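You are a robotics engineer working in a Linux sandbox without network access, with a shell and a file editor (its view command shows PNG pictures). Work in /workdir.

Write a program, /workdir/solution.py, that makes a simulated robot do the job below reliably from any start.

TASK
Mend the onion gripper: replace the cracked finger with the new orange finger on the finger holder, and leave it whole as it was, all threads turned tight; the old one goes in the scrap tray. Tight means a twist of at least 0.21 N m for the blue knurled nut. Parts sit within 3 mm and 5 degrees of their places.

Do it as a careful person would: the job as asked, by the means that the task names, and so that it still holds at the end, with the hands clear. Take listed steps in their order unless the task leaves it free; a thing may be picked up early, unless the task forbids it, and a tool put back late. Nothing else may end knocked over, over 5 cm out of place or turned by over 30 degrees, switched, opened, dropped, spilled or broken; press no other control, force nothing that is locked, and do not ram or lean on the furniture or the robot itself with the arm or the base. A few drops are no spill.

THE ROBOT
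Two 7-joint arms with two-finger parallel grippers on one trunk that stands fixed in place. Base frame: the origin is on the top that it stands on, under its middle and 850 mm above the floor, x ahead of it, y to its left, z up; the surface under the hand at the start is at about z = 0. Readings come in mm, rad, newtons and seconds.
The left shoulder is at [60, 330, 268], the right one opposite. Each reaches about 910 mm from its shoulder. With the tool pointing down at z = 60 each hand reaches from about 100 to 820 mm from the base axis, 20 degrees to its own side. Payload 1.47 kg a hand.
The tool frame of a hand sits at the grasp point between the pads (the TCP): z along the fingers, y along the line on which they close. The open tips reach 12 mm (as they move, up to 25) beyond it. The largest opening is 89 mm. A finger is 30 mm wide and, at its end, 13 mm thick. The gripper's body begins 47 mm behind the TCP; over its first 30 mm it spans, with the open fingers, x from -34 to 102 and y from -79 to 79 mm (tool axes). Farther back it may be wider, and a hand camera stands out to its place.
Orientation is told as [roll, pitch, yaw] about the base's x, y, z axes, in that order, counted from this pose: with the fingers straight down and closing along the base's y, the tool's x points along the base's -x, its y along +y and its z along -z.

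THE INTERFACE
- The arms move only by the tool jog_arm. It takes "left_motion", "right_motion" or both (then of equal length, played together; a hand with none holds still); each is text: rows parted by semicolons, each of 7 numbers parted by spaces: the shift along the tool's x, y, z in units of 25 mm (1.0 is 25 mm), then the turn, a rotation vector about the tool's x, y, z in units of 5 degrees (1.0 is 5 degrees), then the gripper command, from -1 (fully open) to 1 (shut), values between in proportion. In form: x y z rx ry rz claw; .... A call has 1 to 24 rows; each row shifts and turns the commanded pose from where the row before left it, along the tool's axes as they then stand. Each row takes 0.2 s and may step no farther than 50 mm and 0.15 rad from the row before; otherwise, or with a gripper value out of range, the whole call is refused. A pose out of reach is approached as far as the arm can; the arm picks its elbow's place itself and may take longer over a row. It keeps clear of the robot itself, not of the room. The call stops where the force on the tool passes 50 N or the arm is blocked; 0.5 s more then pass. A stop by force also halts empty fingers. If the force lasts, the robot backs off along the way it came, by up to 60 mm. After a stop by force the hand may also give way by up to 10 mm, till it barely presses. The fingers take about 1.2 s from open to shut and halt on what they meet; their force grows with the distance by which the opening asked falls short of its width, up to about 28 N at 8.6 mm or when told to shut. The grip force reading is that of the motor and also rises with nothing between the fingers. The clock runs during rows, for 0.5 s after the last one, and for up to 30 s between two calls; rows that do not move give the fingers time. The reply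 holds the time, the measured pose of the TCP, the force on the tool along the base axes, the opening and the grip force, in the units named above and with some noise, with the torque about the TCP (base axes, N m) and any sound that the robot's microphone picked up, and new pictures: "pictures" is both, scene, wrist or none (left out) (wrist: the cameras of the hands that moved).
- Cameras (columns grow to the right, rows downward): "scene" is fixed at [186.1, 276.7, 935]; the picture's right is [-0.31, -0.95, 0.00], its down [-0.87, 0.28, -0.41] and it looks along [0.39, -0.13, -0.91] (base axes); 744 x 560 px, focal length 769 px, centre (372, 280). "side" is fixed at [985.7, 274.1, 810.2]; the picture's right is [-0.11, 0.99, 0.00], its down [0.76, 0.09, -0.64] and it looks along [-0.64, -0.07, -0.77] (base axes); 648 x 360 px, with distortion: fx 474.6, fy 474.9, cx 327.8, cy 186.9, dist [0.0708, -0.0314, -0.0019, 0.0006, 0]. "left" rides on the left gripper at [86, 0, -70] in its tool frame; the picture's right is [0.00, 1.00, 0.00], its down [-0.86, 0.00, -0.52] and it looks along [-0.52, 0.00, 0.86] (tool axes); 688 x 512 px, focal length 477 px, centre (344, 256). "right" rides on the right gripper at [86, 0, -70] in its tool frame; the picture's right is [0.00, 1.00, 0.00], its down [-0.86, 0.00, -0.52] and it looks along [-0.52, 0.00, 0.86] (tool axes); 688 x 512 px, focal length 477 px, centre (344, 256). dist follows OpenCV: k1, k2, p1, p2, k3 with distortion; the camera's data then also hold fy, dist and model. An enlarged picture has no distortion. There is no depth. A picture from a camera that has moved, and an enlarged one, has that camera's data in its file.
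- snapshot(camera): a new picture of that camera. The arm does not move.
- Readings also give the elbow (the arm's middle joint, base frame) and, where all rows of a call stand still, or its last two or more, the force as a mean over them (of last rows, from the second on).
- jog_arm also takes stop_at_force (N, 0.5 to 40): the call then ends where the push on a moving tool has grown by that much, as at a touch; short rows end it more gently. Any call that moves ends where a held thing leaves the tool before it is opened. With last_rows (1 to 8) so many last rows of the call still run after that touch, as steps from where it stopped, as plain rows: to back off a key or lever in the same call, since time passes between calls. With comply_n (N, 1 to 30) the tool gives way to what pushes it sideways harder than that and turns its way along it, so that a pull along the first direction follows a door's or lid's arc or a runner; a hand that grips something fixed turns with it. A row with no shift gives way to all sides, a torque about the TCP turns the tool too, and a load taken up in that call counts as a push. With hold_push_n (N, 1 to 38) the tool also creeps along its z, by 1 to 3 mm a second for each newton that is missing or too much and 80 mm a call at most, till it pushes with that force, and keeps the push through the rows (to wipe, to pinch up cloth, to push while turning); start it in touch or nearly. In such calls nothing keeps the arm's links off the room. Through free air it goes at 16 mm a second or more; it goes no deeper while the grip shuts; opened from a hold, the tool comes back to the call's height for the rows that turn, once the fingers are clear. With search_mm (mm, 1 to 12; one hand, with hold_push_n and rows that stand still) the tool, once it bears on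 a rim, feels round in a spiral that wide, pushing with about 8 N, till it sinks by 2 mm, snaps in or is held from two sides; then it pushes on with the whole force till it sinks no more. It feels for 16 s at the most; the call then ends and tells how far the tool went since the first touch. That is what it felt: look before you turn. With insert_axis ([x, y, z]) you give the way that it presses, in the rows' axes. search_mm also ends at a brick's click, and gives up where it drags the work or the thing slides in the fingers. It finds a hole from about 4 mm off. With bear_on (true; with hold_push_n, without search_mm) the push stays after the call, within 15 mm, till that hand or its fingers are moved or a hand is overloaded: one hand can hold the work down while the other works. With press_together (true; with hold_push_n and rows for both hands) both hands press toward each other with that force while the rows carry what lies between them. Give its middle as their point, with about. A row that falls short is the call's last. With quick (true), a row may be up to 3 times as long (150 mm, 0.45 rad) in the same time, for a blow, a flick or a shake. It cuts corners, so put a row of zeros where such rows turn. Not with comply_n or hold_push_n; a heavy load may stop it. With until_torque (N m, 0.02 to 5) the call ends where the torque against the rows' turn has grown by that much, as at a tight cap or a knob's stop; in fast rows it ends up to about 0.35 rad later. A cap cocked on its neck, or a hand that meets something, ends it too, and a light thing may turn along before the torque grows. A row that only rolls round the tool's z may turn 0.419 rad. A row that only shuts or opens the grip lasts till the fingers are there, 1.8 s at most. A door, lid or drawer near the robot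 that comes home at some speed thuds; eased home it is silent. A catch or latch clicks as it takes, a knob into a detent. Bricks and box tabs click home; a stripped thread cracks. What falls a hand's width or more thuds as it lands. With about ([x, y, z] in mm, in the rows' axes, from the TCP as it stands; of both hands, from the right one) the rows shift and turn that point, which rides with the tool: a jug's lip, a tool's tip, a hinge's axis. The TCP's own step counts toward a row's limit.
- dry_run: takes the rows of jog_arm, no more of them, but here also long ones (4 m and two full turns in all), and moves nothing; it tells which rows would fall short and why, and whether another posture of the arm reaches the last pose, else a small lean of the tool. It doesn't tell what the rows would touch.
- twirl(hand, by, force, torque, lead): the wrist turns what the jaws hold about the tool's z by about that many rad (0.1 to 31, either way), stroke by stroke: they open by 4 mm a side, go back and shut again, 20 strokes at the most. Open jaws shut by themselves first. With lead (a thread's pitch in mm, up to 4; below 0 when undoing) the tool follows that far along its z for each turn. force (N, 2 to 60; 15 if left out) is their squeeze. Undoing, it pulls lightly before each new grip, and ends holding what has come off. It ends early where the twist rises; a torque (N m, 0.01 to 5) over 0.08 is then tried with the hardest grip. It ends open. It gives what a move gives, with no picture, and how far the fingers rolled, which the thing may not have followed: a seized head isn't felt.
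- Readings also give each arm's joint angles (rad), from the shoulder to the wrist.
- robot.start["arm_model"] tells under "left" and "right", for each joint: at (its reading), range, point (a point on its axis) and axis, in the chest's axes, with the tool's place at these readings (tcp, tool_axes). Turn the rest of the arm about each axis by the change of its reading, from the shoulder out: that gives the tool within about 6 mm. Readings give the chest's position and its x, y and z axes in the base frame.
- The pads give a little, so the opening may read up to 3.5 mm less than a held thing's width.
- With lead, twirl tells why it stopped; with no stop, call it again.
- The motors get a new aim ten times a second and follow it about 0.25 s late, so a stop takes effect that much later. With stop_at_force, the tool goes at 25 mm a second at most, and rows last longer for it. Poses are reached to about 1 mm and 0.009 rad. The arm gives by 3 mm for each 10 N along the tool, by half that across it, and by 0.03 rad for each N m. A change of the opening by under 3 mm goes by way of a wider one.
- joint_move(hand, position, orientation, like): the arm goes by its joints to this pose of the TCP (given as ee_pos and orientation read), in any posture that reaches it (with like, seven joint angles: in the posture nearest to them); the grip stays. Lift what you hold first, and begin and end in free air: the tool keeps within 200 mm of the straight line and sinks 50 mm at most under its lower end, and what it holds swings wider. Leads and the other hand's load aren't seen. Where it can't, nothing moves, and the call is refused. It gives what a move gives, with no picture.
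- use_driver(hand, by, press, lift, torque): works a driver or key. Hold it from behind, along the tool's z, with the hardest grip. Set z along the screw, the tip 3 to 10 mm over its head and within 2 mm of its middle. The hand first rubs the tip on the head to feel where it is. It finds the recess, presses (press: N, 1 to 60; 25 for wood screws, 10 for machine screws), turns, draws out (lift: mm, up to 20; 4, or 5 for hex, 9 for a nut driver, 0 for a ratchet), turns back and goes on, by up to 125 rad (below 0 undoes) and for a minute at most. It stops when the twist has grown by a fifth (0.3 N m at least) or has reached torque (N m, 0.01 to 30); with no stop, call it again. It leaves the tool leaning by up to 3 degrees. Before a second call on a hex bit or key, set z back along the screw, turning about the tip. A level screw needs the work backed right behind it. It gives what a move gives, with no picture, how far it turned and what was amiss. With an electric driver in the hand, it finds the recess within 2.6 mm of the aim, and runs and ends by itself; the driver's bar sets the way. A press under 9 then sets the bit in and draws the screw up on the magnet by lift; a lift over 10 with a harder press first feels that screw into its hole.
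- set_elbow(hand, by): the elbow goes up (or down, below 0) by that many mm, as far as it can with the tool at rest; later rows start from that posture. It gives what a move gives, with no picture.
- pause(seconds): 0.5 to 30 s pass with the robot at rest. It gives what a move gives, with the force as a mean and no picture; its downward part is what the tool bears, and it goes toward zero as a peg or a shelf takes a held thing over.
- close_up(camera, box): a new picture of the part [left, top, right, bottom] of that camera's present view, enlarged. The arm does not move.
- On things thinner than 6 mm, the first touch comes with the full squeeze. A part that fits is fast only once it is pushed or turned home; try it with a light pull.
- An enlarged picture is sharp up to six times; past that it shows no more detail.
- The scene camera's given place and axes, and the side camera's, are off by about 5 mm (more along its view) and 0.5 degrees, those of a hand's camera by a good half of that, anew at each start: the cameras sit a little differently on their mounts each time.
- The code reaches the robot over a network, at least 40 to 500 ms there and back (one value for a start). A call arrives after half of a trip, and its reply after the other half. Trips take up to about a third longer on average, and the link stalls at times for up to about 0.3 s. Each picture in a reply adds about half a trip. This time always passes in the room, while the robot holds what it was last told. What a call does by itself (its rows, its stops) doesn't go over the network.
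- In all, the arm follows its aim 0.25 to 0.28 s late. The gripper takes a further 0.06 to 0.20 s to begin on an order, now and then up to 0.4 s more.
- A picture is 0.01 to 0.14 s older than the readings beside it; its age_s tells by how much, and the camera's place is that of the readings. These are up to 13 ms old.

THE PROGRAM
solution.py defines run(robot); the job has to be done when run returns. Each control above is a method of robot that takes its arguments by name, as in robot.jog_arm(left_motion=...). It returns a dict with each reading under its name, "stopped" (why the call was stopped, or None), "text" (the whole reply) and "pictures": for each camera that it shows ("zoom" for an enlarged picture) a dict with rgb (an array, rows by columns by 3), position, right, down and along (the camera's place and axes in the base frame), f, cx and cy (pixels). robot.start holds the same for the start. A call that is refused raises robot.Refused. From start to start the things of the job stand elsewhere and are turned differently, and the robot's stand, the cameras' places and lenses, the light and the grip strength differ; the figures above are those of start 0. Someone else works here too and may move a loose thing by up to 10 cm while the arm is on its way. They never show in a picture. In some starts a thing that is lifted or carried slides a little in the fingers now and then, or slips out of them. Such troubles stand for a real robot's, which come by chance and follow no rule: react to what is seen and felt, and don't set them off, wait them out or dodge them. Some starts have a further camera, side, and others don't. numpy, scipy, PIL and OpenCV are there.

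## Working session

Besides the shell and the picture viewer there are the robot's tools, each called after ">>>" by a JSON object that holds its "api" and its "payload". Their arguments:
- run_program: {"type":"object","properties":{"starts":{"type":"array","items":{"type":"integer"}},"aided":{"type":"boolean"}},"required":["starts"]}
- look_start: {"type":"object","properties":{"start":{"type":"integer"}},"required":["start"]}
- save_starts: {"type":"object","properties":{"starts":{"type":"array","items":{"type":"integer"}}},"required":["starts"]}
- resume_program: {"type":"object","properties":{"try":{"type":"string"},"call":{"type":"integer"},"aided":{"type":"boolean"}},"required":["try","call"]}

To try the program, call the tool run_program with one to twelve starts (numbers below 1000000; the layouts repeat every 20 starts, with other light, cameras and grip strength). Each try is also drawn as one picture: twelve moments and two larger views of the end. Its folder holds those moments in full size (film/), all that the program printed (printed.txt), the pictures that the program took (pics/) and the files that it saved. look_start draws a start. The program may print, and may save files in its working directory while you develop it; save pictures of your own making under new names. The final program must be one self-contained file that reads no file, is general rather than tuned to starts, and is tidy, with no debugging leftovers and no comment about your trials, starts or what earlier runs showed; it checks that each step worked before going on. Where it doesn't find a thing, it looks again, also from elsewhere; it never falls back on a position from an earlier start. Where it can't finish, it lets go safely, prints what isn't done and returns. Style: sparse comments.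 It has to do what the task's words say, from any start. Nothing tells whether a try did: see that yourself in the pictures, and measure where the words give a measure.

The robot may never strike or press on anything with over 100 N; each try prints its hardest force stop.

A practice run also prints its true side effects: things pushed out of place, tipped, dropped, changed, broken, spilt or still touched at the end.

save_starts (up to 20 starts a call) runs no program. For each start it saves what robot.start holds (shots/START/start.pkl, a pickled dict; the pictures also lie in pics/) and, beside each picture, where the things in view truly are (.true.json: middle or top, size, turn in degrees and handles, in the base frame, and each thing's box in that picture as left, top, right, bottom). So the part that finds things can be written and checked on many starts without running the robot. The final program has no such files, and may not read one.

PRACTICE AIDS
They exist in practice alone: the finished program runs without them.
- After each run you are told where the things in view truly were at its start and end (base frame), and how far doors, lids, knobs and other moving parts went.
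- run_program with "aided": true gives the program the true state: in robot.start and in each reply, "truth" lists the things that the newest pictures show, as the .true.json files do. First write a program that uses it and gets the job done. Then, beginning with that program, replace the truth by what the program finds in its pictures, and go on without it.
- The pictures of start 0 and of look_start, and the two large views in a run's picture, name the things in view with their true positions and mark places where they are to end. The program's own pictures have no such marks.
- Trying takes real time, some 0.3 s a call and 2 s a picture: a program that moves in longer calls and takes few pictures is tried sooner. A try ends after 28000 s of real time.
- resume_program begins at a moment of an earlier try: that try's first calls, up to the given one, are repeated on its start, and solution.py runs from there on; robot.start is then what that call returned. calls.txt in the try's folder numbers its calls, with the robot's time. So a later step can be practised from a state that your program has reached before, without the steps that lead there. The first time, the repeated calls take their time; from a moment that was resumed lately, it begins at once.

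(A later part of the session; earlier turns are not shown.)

>>> {"api": "run_program", "payload": {"starts": [430,431,432,433,434,435,436,437,438,439]}}

```text
start 430: the program ran to its end; ended at 589 s after 355 calls; force stops 0; side effects: none; picture: runs/053_start430/film.png
truly, at the start (base frame, mm): onion gripper middle [595.0, 353.0, 77.0], turned 175.0 degrees; orange finger middle [593.0, 336.0, 76.0], turned 175.0 degrees; orange finger middle [630.0, 367.0, 76.0], turned -95.0 degrees; orange finger middle [562.0, 373.0, 76.0], turned -95.0 degrees; orange finger middle [465.0, 262.0, 62.0], turned 100.0 degrees; round cover middle [596.0, 371.0, 132.0], turned 174.0 degrees; blue knurled nut middle [596.0, 370.0, 149.0], turned 175.0 degrees; cracked finger middle [599.0, 404.0, 76.0], turned 175.0 degrees; grip scrap top [538.0, 34.0, 4.0], turned 128.0 degrees; onion middle [266.0, 496.0, 36.0], turned 0.0 degrees; onion middle [258.0, 417.0, 31.0], turned 0.0 degrees; onion middle [250.0, 20.0, 31.0], turned 0.0 degrees; scrap tray middle [538.0, 34.0, 13.0], turned 128.0 degrees; finger holder middle [465.0, 262.0, 47.0], turned 100.0 degrees; onion middle [124.0, 510.0, 33.0], turned 0.0 degrees
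truly, at the end (base frame, mm): onion gripper middle [594.0, 353.0, 77.0], turned 176.0 degrees; orange finger middle [592.0, 337.0, 76.0], turned 176.0 degrees; orange finger middle [629.0, 368.0, 76.0], turned -94.0 degrees; orange finger middle [561.0, 373.0, 76.0], turned -94.0 degrees; orange finger middle [597.0, 405.0, 76.0], turned 176.0 degrees; round cover middle [595.0, 371.0, 132.0], turned 176.0 degrees; blue knurled nut middle [595.0, 371.0, 149.0], turned -70.0 degrees; cracked finger middle [538.0, 34.0, 11.0], turned 38.0 degrees; grip scrap top [538.0, 34.0, 4.0], turned 128.0 degrees; finger holder middle [465.0, 262.0, 47.0], turned 100.0 degrees; onion middle [179.0, -620.0, 36.0], turned 0.0 degrees; scrap tray middle [538.0, 34.0, 13.0], turned 128.0 degrees; onion middle [240.0, -310.0, 36.0], turned 0.0 degrees; onion middle [40.0, -470.0, 36.0], turned 0.0 degrees; onion middle [258.0, 417.0, 31.0], turned 0.0 degrees
The onion gripper is mended.

start 431: the program ran to its end; ended at 672 s after 345 calls; force stops 0; side effects: none; picture: runs/053_start431/film.png
truly, at the start (base frame, mm): onion gripper middle [513.0, 353.0, 77.0], turned 178.0 degrees; orange finger middle [512.0, 337.0, 76.0], turned 178.0 degrees; orange finger middle [547.0, 370.0, 76.0], turned -92.0 degrees; orange finger middle [479.0, 372.0, 76.0], turned -92.0 degrees; orange finger middle [488.0, 181.0, 62.0], turned 123.0 degrees; round cover middle [513.0, 371.0, 132.0], turned 178.0 degrees; blue knurled nut middle [513.0, 371.0, 149.0], turned 178.0 degrees; cracked finger middle [515.0, 405.0, 76.0], turned 178.0 degrees; grip scrap top [587.0, 22.0, 4.0], turned 106.0 degrees; onion middle [250.0, 20.0, 31.0], turned 0.0 degrees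; finger holder middle [488.0, 181.0, 47.0], turned 123.0 degrees; onion middle [266.0, 496.0, 36.0], turned 0.0 degrees; onion middle [258.0, 417.0, 31.0], turned 0.0 degrees; scrap tray middle [587.0, 22.0, 13.0], turned 106.0 degrees; onion middle [124.0, 510.0, 33.0], turned 0.0 degrees
truly, at the end (base frame, mm): onion gripper middle [513.0, 353.0, 77.0], turned 178.0 degrees; orange finger middle [512.0, 337.0, 76.0], turned 178.0 degrees; orange finger middle [547.0, 370.0, 76.0], turned -92.0 degrees; orange finger middle [479.0, 372.0, 76.0], turned -92.0 degrees; orange finger middle [514.0, 405.0, 76.0], turned 178.0 degrees; round cover middle [514.0, 371.0, 132.0], turned 179.0 degrees; blue knurled nut middle [513.0, 371.0, 149.0], turned 138.0 degrees; cracked finger middle [587.0, 28.0, 11.0], turned 16.0 degrees; grip scrap top [587.0, 22.0, 4.0], turned 106.0 degrees; finger holder middle [488.0, 181.0, 47.0], turned 123.0 degrees; onion middle [258.0, 417.0, 31.0], turned 0.0 degrees; onion middle [266.0, 496.0, 36.0], turned 0.0 degrees; onion middle [179.0, -620.0, 36.0], turned 0.0 degrees; onion middle [240.0, -310.0, 36.0], turned 0.0 degrees; onion middle [40.0, -470.0, 36.0], turned 0.0 degrees; onion middle [124.0, 510.0, 33.0], turned 0.0 degrees
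The onion gripper is mended.

start 432: the program ran to its end; ended at 736 s after 381 calls; force stops 0; side effects: none; picture: runs/053_start432/film.png
truly, at the start (base frame, mm): onion gripper middle [568.0, 357.0, 77.0], turned 178.0 degrees; orange finger middle [567.0, 341.0, 76.0], turned 178.0 degrees; orange finger middle [602.0, 374.0, 76.0], turned -92.0 degrees; orange finger middle [534.0, 376.0, 76.0], turned -92.0 degrees; orange finger middle [499.0, 180.0, 62.0], turned 92.0 degrees; round cover middle [568.0, 375.0, 132.0], turned 177.0 degrees; blue knurled nut middle [568.0, 375.0, 149.0], turned 178.0 degrees; cracked finger middle [569.0, 408.0, 76.0], turned 178.0 degrees; grip scrap top [499.0, 53.0, 4.0], turned 99.0 degrees; onion middle [266.0, 496.0, 36.0], turned 0.0 degrees; onion middle [258.0, 417.0, 31.0], turned 0.0 degrees; onion middle [250.0, 20.0, 31.0], turned 0.0 degrees; onion middle [124.0, 510.0, 33.0], turned 0.0 degrees; scrap tray middle [499.0, 53.0, 13.0], turned 99.0 degrees; finger holder middle [499.0, 180.0, 47.0], turned 92.0 degrees
truly, at the end (base frame, mm): onion gripper middle [568.0, 358.0, 77.0], turned 178.0 degrees; orange finger middle [567.0, 341.0, 76.0], turned 178.0 degrees; orange finger middle [602.0, 374.0, 76.0], turned -92.0 degrees; orange finger middle [569.0, 409.0, 76.0], turned 178.0 degrees; round cover middle [569.0, 375.0, 132.0], turned 177.0 degrees; blue knurled nut middle [568.0, 375.0, 149.0], turned 117.0 degrees; cracked finger middle [500.0, 60.0, 11.0], turned 9.0 degrees; grip scrap top [499.0, 53.0, 4.0], turned 99.0 degrees; finger holder middle [499.0, 180.0, 47.0], turned 92.0 degrees; onion middle [179.0, -620.0, 36.0], turned 0.0 degrees; scrap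 tray middle [499.0, 53.0, 13.0], turned 99.0 degrees; onion middle [240.0, -310.0, 36.0], turned 0.0 degrees; onion middle [258.0, 417.0, 31.0], turned 0.0 degrees; onion middle [40.0, -470.0, 36.0], turned 0.0 degrees; onion middle [266.0, 496.0, 36.0], turned 0.0 degrees
The onion gripper is mended.

start 433: the program ran to its end; ended at 617 s after 350 calls; force stops 0; side effects: none; picture: runs/053_start433/film.png
truly, at the start (base frame, mm): onion gripper middle [553.0, 306.0, 77.0], turned -175.0 degrees; orange finger middle [554.0, 290.0, 76.0], turned -175.0 degrees; orange finger middle [585.0, 326.0, 76.0], turned -85.0 degrees; orange finger middle [518.0, 321.0, 76.0], turned -85.0 degrees; orange finger middle [477.0, 58.0, 62.0], turned 77.0 degrees; round cover middle [551.0, 323.0, 132.0], turned -175.0 degrees; blue knurled nut middle [552.0, 324.0, 149.0], turned -175.0 degrees; cracked finger middle [549.0, 357.0, 76.0], turned -175.0 degrees; grip scrap top [582.0, -14.0, 4.0], turned 82.0 degrees; finger holder middle [477.0, 58.0, 47.0], turned 77.0 degrees; onion middle [266.0, 446.0, 36.0], turned 0.0 degrees; onion middle [258.0, 367.0, 31.0], turned 0.0 degrees; scrap tray middle [582.0, -14.0, 13.0], turned 82.0 degrees; onion middle [250.0, -30.0, 31.0], turned 0.0 degrees; onion middle [124.0, 460.0, 33.0], turned 0.0 degrees
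truly, at the end (base frame, mm): onion gripper middle [553.0, 306.0, 77.0], turned -175.0 degrees; orange finger middle [554.0, 290.0, 76.0], turned -175.0 degrees; orange finger middle [585.0, 327.0, 76.0], turned -85.0 degrees; orange finger middle [517.0, 321.0, 76.0], turned -85.0 degrees; orange finger middle [549.0, 358.0, 76.0], turned -176.0 degrees; round cover middle [551.0, 324.0, 132.0], turned -176.0 degrees; blue knurled nut middle [551.0, 324.0, 149.0], turned 84.0 degrees; cracked finger middle [581.0, -10.0, 11.0], turned -9.0 degrees; grip scrap top [582.0, -14.0, 4.0], turned 82.0 degrees; onion middle [258.0, 367.0, 31.0], turned 0.0 degrees; onion middle [266.0, 446.0, 36.0], turned 0.0 degrees; finger holder middle [477.0, 58.0, 47.0], turned 77.0 degrees; onion middle [240.0, -360.0, 36.0], turned 0.0 degrees; onion middle [179.0, -670.0, 36.0], turned 0.0 degrees; onion middle [40.0, -520.0, 36.0], turned 0.0 degrees; scrap tray middle [582.0, -14.0, 13.0], turned 82.0 degrees
The onion gripper is mended.

start 434: the program ran to its end; ended at 598 s after 360 calls; force stops 0; side effects: none; picture: runs/053_start434/film.png
truly, at the start (base frame, mm): onion gripper middle [229.0, 509.0, 77.0], turned -164.0 degrees; orange finger middle [234.0, 493.0, 76.0], turned -164.0 degrees; orange finger middle [257.0, 535.0, 76.0], turned -74.0 degrees; orange finger middle [192.0, 516.0, 76.0], turned -74.0 degrees; orange finger middle [285.0, 275.0, 62.0], turned 114.0 degrees; round cover middle [224.0, 526.0, 132.0], turned -165.0 degrees; blue knurled nut middle [225.0, 526.0, 149.0], turned -164.0 degrees; cracked finger middle [215.0, 558.0, 76.0], turned -164.0 degrees; grip scrap top [383.0, 272.0, 4.0], turned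 86.0 degrees; onion middle [16.0, 646.0, 36.0], turned 0.0 degrees; onion middle [8.0, 567.0, 31.0], turned 0.0 degrees; onion middle [-126.0, 660.0, 33.0], turned 0.0 degrees; finger holder middle [285.0, 275.0, 47.0], turned 114.0 degrees
truly, at the end (base frame, mm): onion gripper middle [228.0, 510.0, 77.0], turned -163.0 degrees; orange finger middle [233.0, 494.0, 76.0], turned -163.0 degrees; orange finger middle [256.0, 537.0, 76.0], turned -73.0 degrees; orange finger middle [214.0, 560.0, 76.0], turned -164.0 degrees; round cover middle [223.0, 527.0, 132.0], turned -164.0 degrees; blue knurled nut middle [223.0, 527.0, 149.0], turned -166.0 degrees; cracked finger middle [382.0, 278.0, 11.0], turned -4.0 degrees; grip scrap top [383.0, 272.0, 4.0], turned 86.0 degrees; finger holder middle [285.0, 275.0, 47.0], turned 114.0 degrees; onion middle [8.0, 567.0, 31.0], turned 0.0 degrees; onion middle [16.0, 646.0, 36.0], turned 0.0 degrees; scrap tray middle [383.0, 272.0, 13.0], turned 86.0 degrees
The onion gripper is mended.

start 435: the program ran to its end; ended at 641 s after 368 calls; force stops 0; side effects: none; picture: runs/053_start435/film.png
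truly, at the start (base frame, mm): onion gripper middle [558.0, 349.0, 77.0], turned -178.0 degrees; orange finger middle [559.0, 333.0, 76.0], turned -178.0 degrees; orange finger middle [592.0, 368.0, 76.0], turned -88.0 degrees; orange finger middle [524.0, 365.0, 76.0], turned -88.0 degrees; orange finger middle [436.0, 257.0, 62.0], turned 88.0 degrees; round cover middle [557.0, 367.0, 132.0], turned -178.0 degrees; blue knurled nut middle [558.0, 367.0, 149.0], turned -178.0 degrees; cracked finger middle [556.0, 400.0, 76.0], turned -178.0 degrees; grip scrap top [512.0, 110.0, 4.0], turned -6.0 degrees; onion middle [250.0, 20.0, 31.0], turned 0.0 degrees; onion middle [258.0, 417.0, 31.0], turned 0.0 degrees; scrap tray middle [512.0, 110.0, 13.0], turned -6.0 degrees; onion middle [266.0, 496.0, 36.0], turned 0.0 degrees; finger holder middle [436.0, 257.0, 47.0], turned 88.0 degrees; onion middle [124.0, 510.0, 33.0], turned 0.0 degrees
truly, at the end (base frame, mm): onion gripper middle [558.0, 350.0, 77.0], turned -178.0 degrees; orange finger middle [558.0, 333.0, 76.0], turned -178.0 degrees; orange finger middle [591.0, 368.0, 76.0], turned -88.0 degrees; orange finger middle [523.0, 366.0, 76.0], turned -88.0 degrees; orange finger middle [556.0, 402.0, 76.0], turned -178.0 degrees; round cover middle [557.0, 368.0, 132.0], turned -178.0 degrees; blue knurled nut middle [557.0, 367.0, 149.0], turned 173.0 degrees; cracked finger middle [512.0, 110.0, 11.0], turned 84.0 degrees; grip scrap top [512.0, 110.0, 4.0], turned -6.0 degrees; finger holder middle [436.0, 257.0, 47.0], turned 88.0 degrees; onion middle [258.0, 417.0, 31.0], turned 0.0 degrees; onion middle [266.0, 496.0, 36.0], turned 0.0 degrees; onion middle [179.0, -620.0, 36.0], turned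 0.0 degrees; scrap tray middle [512.0, 110.0, 13.0], turned -6.0 degrees; onion middle [240.0, -310.0, 36.0], turned 0.0 degrees; onion middle [40.0, -470.0, 36.0], turned 0.0 degrees
The onion gripper is mended.

start 436: the program ran to its end; ended at 746 s after 374 calls; force stops 0; side effects: none; picture: runs/053_start436/film.png
truly, at the start (base frame, mm): onion gripper middle [497.0, 342.0, 77.0], turned 179.0 degrees; orange finger middle [497.0, 325.0, 76.0], turned 179.0 degrees; orange finger middle [531.0, 359.0, 76.0], turned -90.0 degrees; orange finger middle [463.0, 359.0, 76.0], turned -91.0 degrees; orange finger middle [525.0, 116.0, 62.0], turned 121.0 degrees; round cover middle [497.0, 359.0, 132.0], turned 179.0 degrees; blue knurled nut middle [497.0, 359.0, 149.0], turned 179.0 degrees; cracked finger middle [497.0, 393.0, 76.0], turned 179.0 degrees; grip scrap top [643.0, 70.0, 4.0], turned 89.0 degrees; onion middle [250.0, 20.0, 31.0], turned 0.0 degrees; onion middle [258.0, 417.0, 31.0], turned 0.0 degrees; onion middle [266.0, 496.0, 36.0], turned 0.0 degrees; finger holder middle [525.0, 116.0, 47.0], turned 121.0 degrees; onion middle [124.0, 510.0, 33.0], turned 0.0 degrees
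truly, at the end (base frame, mm): onion gripper middle [497.0, 342.0, 77.0], turned 180.0 degrees; orange finger middle [496.0, 325.0, 76.0], turned 180.0 degrees; orange finger middle [531.0, 359.0, 76.0], turned -90.0 degrees; orange finger middle [497.0, 393.0, 76.0], turned 180.0 degrees; round cover middle [497.0, 360.0, 132.0], turned 179.0 degrees; blue knurled nut middle [497.0, 359.0, 149.0], turned -158.0 degrees; cracked finger middle [645.0, 74.0, 11.0], turned -1.0 degrees; grip scrap top [643.0, 70.0, 4.0], turned 89.0 degrees; finger holder middle [525.0, 116.0, 47.0], turned 121.0 degrees; onion middle [258.0, 417.0, 31.0], turned 0.0 degrees; onion middle [179.0, -620.0, 36.0], turned 0.0 degrees; onion middle [266.0, 496.0, 36.0], turned 0.0 degrees; scrap tray middle [643.0, 70.0, 13.0], turned 89.0 degrees; onion middle [240.0, -310.0, 36.0], turned 0.0 degrees; onion middle [40.0, -470.0, 36.0], turned 0.0 degrees
The onion gripper is mended.

start 437: the program ran to its end; ended at 699 s after 355 calls; force stops 0; side effects: none; picture: runs/053_start437/film.png
truly, at the start (base frame, mm): onion gripper middle [584.0, 300.0, 77.0], turned 177.0 degrees; orange finger middle [583.0, 283.0, 76.0], turned 177.0 degrees; orange finger middle [619.0, 315.0, 76.0], turned -93.0 degrees; orange finger middle [551.0, 319.0, 76.0], turned -93.0 degrees; orange finger middle [525.0, 102.0, 62.0], turned 102.0 degrees; round cover middle [585.0, 317.0, 132.0], turned 177.0 degrees; blue knurled nut middle [585.0, 317.0, 149.0], turned 177.0 degrees; cracked finger middle [587.0, 351.0, 76.0], turned 177.0 degrees; grip scrap top [629.0, 126.0, 4.0], turned 88.0 degrees; onion middle [258.0, 367.0, 31.0], turned 0.0 degrees; onion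 middle [266.0, 446.0, 36.0], turned 0.0 degrees; onion middle [250.0, -30.0, 31.0], turned 0.0 degrees; finger holder middle [525.0, 102.0, 47.0], turned 102.0 degrees; onion middle [124.0, 460.0, 33.0], turned 0.0 degrees
truly, at the end (base frame, mm): onion gripper middle [583.0, 301.0, 77.0], turned 178.0 degrees; orange finger middle [582.0, 284.0, 76.0], turned 178.0 degrees; orange finger middle [617.0, 317.0, 76.0], turned -92.0 degrees; orange finger middle [549.0, 319.0, 76.0], turned -92.0 degrees; orange finger middle [585.0, 352.0, 76.0], turned 178.0 degrees; round cover middle [584.0, 319.0, 132.0], turned 177.0 degrees; blue knurled nut middle [583.0, 318.0, 149.0], turned -61.0 degrees; cracked finger middle [628.0, 124.0, 11.0], turned 177.0 degrees; grip scrap top [629.0, 126.0, 4.0], turned 88.0 degrees; finger holder middle [525.0, 102.0, 47.0], turned 102.0 degrees; scrap tray middle [629.0, 126.0, 13.0], turned 88.0 degrees; onion middle [240.0, -360.0, 36.0], turned 0.0 degrees; onion middle [258.0, 367.0, 31.0], turned 0.0 degrees; onion middle [266.0, 446.0, 36.0], turned 0.0 degrees; onion middle [179.0, -670.0, 36.0], turned 0.0 degrees; onion middle [40.0, -520.0, 36.0], turned 0.0 degrees
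The onion gripper is mended.

start 438: the program ran to its end; ended at 616 s after 362 calls; force stops 0; side effects: none; picture: runs/053_start438/film.png
truly, at the start (base frame, mm): onion gripper middle [449.0, 347.0, 77.0], turned -173.0 degrees; orange finger middle [451.0, 330.0, 76.0], turned -173.0 degrees; orange finger middle [480.0, 368.0, 76.0], turned -83.0 degrees; orange finger middle [413.0, 360.0, 76.0], turned -83.0 degrees; orange finger middle [479.0, 104.0, 62.0], turned 100.0 degrees; round cover middle [446.0, 364.0, 132.0], turned -173.0 degrees; blue knurled nut middle [446.0, 364.0, 149.0], turned -173.0 degrees; cracked finger middle [442.0, 398.0, 76.0], turned -173.0 degrees; grip scrap top [574.0, 114.0, 4.0], turned 85.0 degrees; onion middle [208.0, 417.0, 31.0], turned 0.0 degrees; onion middle [216.0, 496.0, 36.0], turned 0.0 degrees; onion middle [200.0, 20.0, 31.0], turned 0.0 degrees; finger holder middle [479.0, 104.0, 47.0], turned 100.0 degrees
truly, at the end (base frame, mm): onion gripper middle [448.0, 347.0, 77.0], turned -173.0 degrees; orange finger middle [450.0, 331.0, 76.0], turned -173.0 degrees; orange finger middle [480.0, 369.0, 76.0], turned -83.0 degrees; orange finger middle [412.0, 360.0, 76.0], turned -83.0 degrees; orange finger middle [441.0, 399.0, 76.0], turned -172.0 degrees; round cover middle [446.0, 365.0, 132.0], turned -173.0 degrees; blue knurled nut middle [446.0, 365.0, 149.0], turned -52.0 degrees; cracked finger middle [574.0, 117.0, 11.0], turned -5.0 degrees; grip scrap top [574.0, 114.0, 4.0], turned 85.0 degrees; onion middle [208.0, 417.0, 31.0], turned 0.0 degrees; onion middle [216.0, 496.0, 36.0], turned 0.0 degrees; finger holder middle [479.0, 104.0, 47.0], turned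 100.0 degrees; onion middle [129.0, -620.0, 36.0], turned 0.0 degrees; scrap tray middle [574.0, 114.0, 13.0], turned 85.0 degrees; onion middle [190.0, -310.0, 36.0], turned 0.0 degrees; onion middle [74.0, 510.0, 33.0], turned 0.0 degrees
The onion gripper is mended.

start 439: the program ran to its end; ended at 727 s after 358 calls; force stops 0; side effects: none; picture: runs/053_start439/film.png
truly, at the start (base frame, mm): onion gripper middle [422.0, 357.0, 77.0], turned -169.0 degrees; orange finger middle [425.0, 341.0, 76.0], turned -169.0 degrees; orange finger middle [452.0, 381.0, 76.0], turned -79.0 degrees; orange finger middle [385.0, 368.0, 76.0], turned -79.0 degrees; orange finger middle [449.0, 221.0, 62.0], turned 104.0 degrees; round cover middle [418.0, 375.0, 132.0], turned -170.0 degrees; blue knurled nut middle [418.0, 375.0, 149.0], turned -169.0 degrees; cracked finger middle [412.0, 408.0, 76.0], turned -169.0 degrees; grip scrap top [561.0, 5.0, 4.0], turned 119.0 degrees; scrap tray middle [561.0, 5.0, 13.0], turned 119.0 degrees; finger holder middle [449.0, 221.0, 47.0], turned 104.0 degrees; onion middle [208.0, 417.0, 31.0], turned 0.0 degrees; onion middle [216.0, 496.0, 36.0], turned 0.0 degrees; onion middle [200.0, 20.0, 31.0], turned 0.0 degrees
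truly, at the end (base frame, mm): onion gripper middle [422.0, 358.0, 77.0], turned -169.0 degrees; orange finger middle [425.0, 342.0, 76.0], turned -169.0 degrees; orange finger middle [452.0, 382.0, 76.0], turned -79.0 degrees; orange finger middle [385.0, 368.0, 76.0], turned -79.0 degrees; orange finger middle [411.0, 409.0, 76.0], turned -169.0 degrees; round cover middle [419.0, 375.0, 132.0], turned -170.0 degrees; blue knurled nut middle [418.0, 375.0, 149.0], turned -44.0 degrees; cracked finger middle [559.0, 9.0, 11.0], turned 29.0 degrees; grip scrap top [561.0, 5.0, 4.0], turned 119.0 degrees; onion middle [208.0, 417.0, 31.0], turned 0.0 degrees; finger holder middle [449.0, 221.0, 47.0], turned 104.0 degrees; onion middle [216.0, 496.0, 36.0], turned 0.0 degrees; onion middle [129.0, -620.0, 36.0], turned 0.0 degrees; onion middle [74.0, 510.0, 33.0], turned 0.0 degrees; onion middle [190.0, -310.0, 36.0], turned 0.0 degrees
The onion gripper is mended.
```

```bash
cd /workdir; grep -H -v "is mended" runs/053_start43*/printed.txt | head; grep -c "left the tool" runs/053_start43*/calls.txt; grep -H "Looking again" runs/04[45]_start*/printed.txt; cmp solution.py tmp/sol_044.py && echo final in place; grep -n "#" solution.py | head -30
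```

```text
runs/053_start430/calls.txt:0
runs/053_start431/calls.txt:0
runs/053_start432/calls.txt:0
runs/053_start433/calls.txt:0
runs/053_start434/calls.txt:0
runs/053_start435/calls.txt:0
runs/053_start436/calls.txt:0
runs/053_start437/calls.txt:0
runs/053_start438/calls.txt:0
runs/053_start439/calls.txt:0
runs/044_start319/printed.txt:Looking again: the nut slipped out of the jaws.
runs/045_start324/printed.txt:Looking again: the cover slipped out of the jaws.
runs/045_start325/printed.txt:Looking again: the nut slipped out of the jaws.
runs/045_start327/printed.txt:Looking again: the cover slipped out of the jaws.
runs/045_start328/printed.txt:Looking again: the cover slipped out of the jaws.
final in place
32:# ---------------------------------------------------------------- geometry
194:# ---------------------------------------------------------------- the hand, in the tool's frame
221:# ---------------------------------------------------------------- the things
223:# A tint is two weightings of red, green and blue; the lesser sum is high on the piece and low round it.
237:# Origins: nut and cover under their middles, a finger under its head, the others on the table.
251:# The jaws close to this width on a piece whose middle is at this height; their tips pass it by depth.
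390:# ---------------------------------------------------------------- seeing
592:# ---------------------------------------------------------------- the arm
758:# ---------------------------------------------------------------- the bench
992:# ---------------------------------------------------------------- the job
997:# Allowances for a grasp: room round the hand, spare opening and the wrist's largest roll.
1115:        if isinstance(part, RoundPart):  # a corner of the jaws catches in its hole
```

View /workdir/runs/053_start435/film.png

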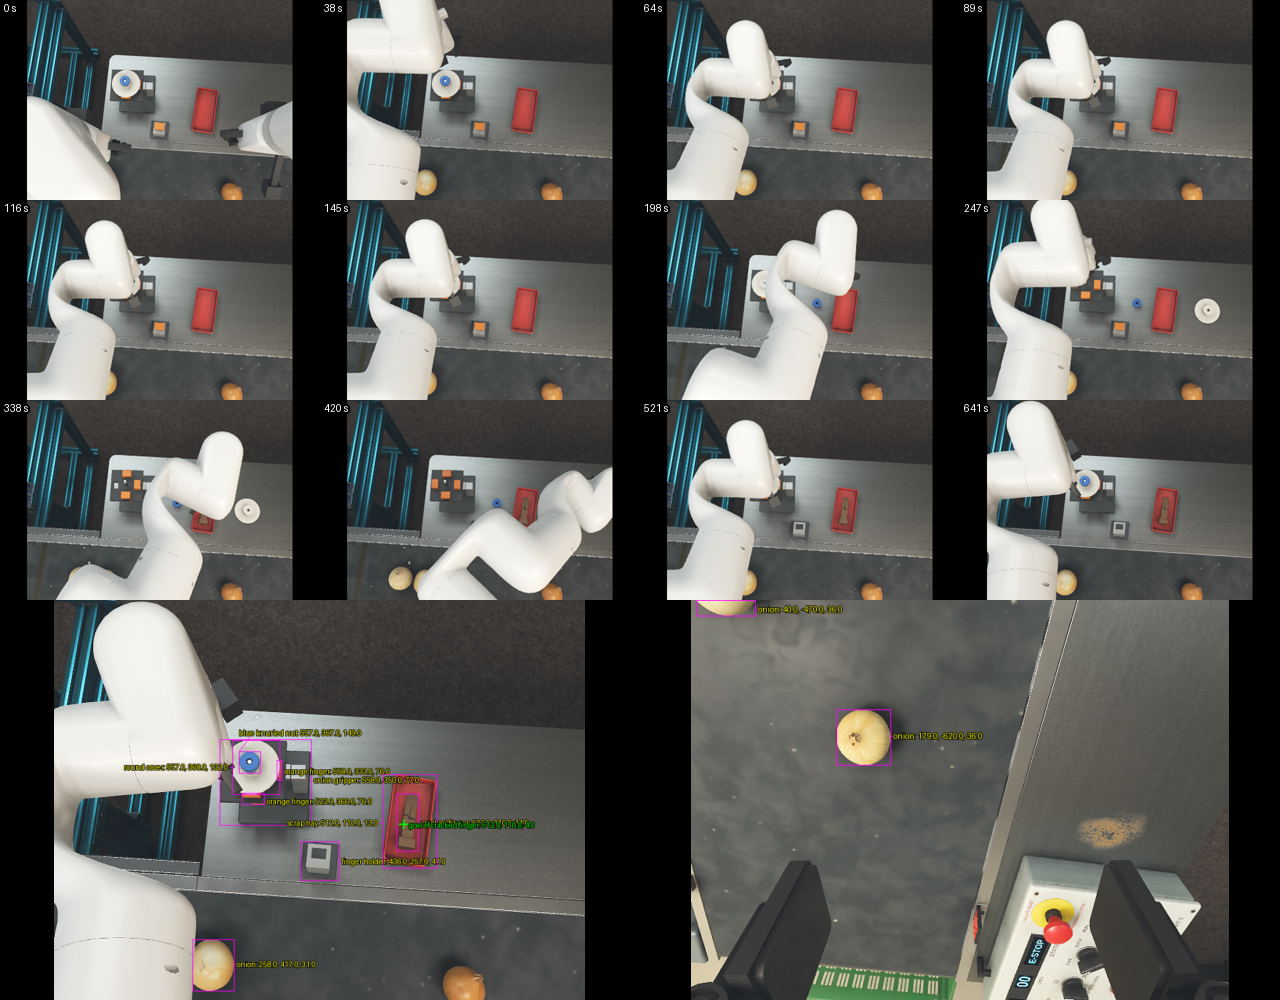

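View /workdir/runs/053_start432/film.png

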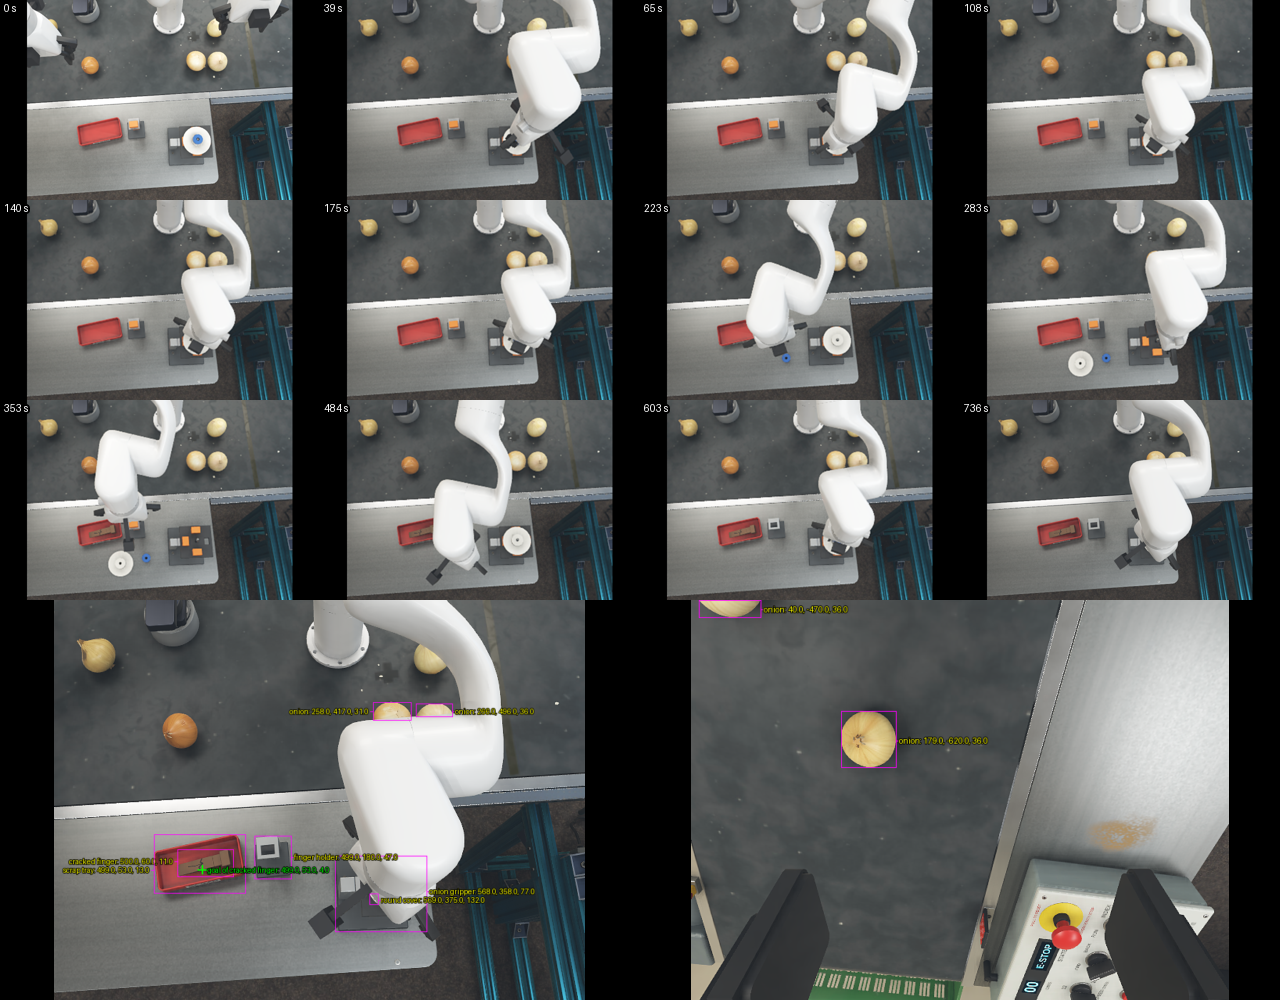

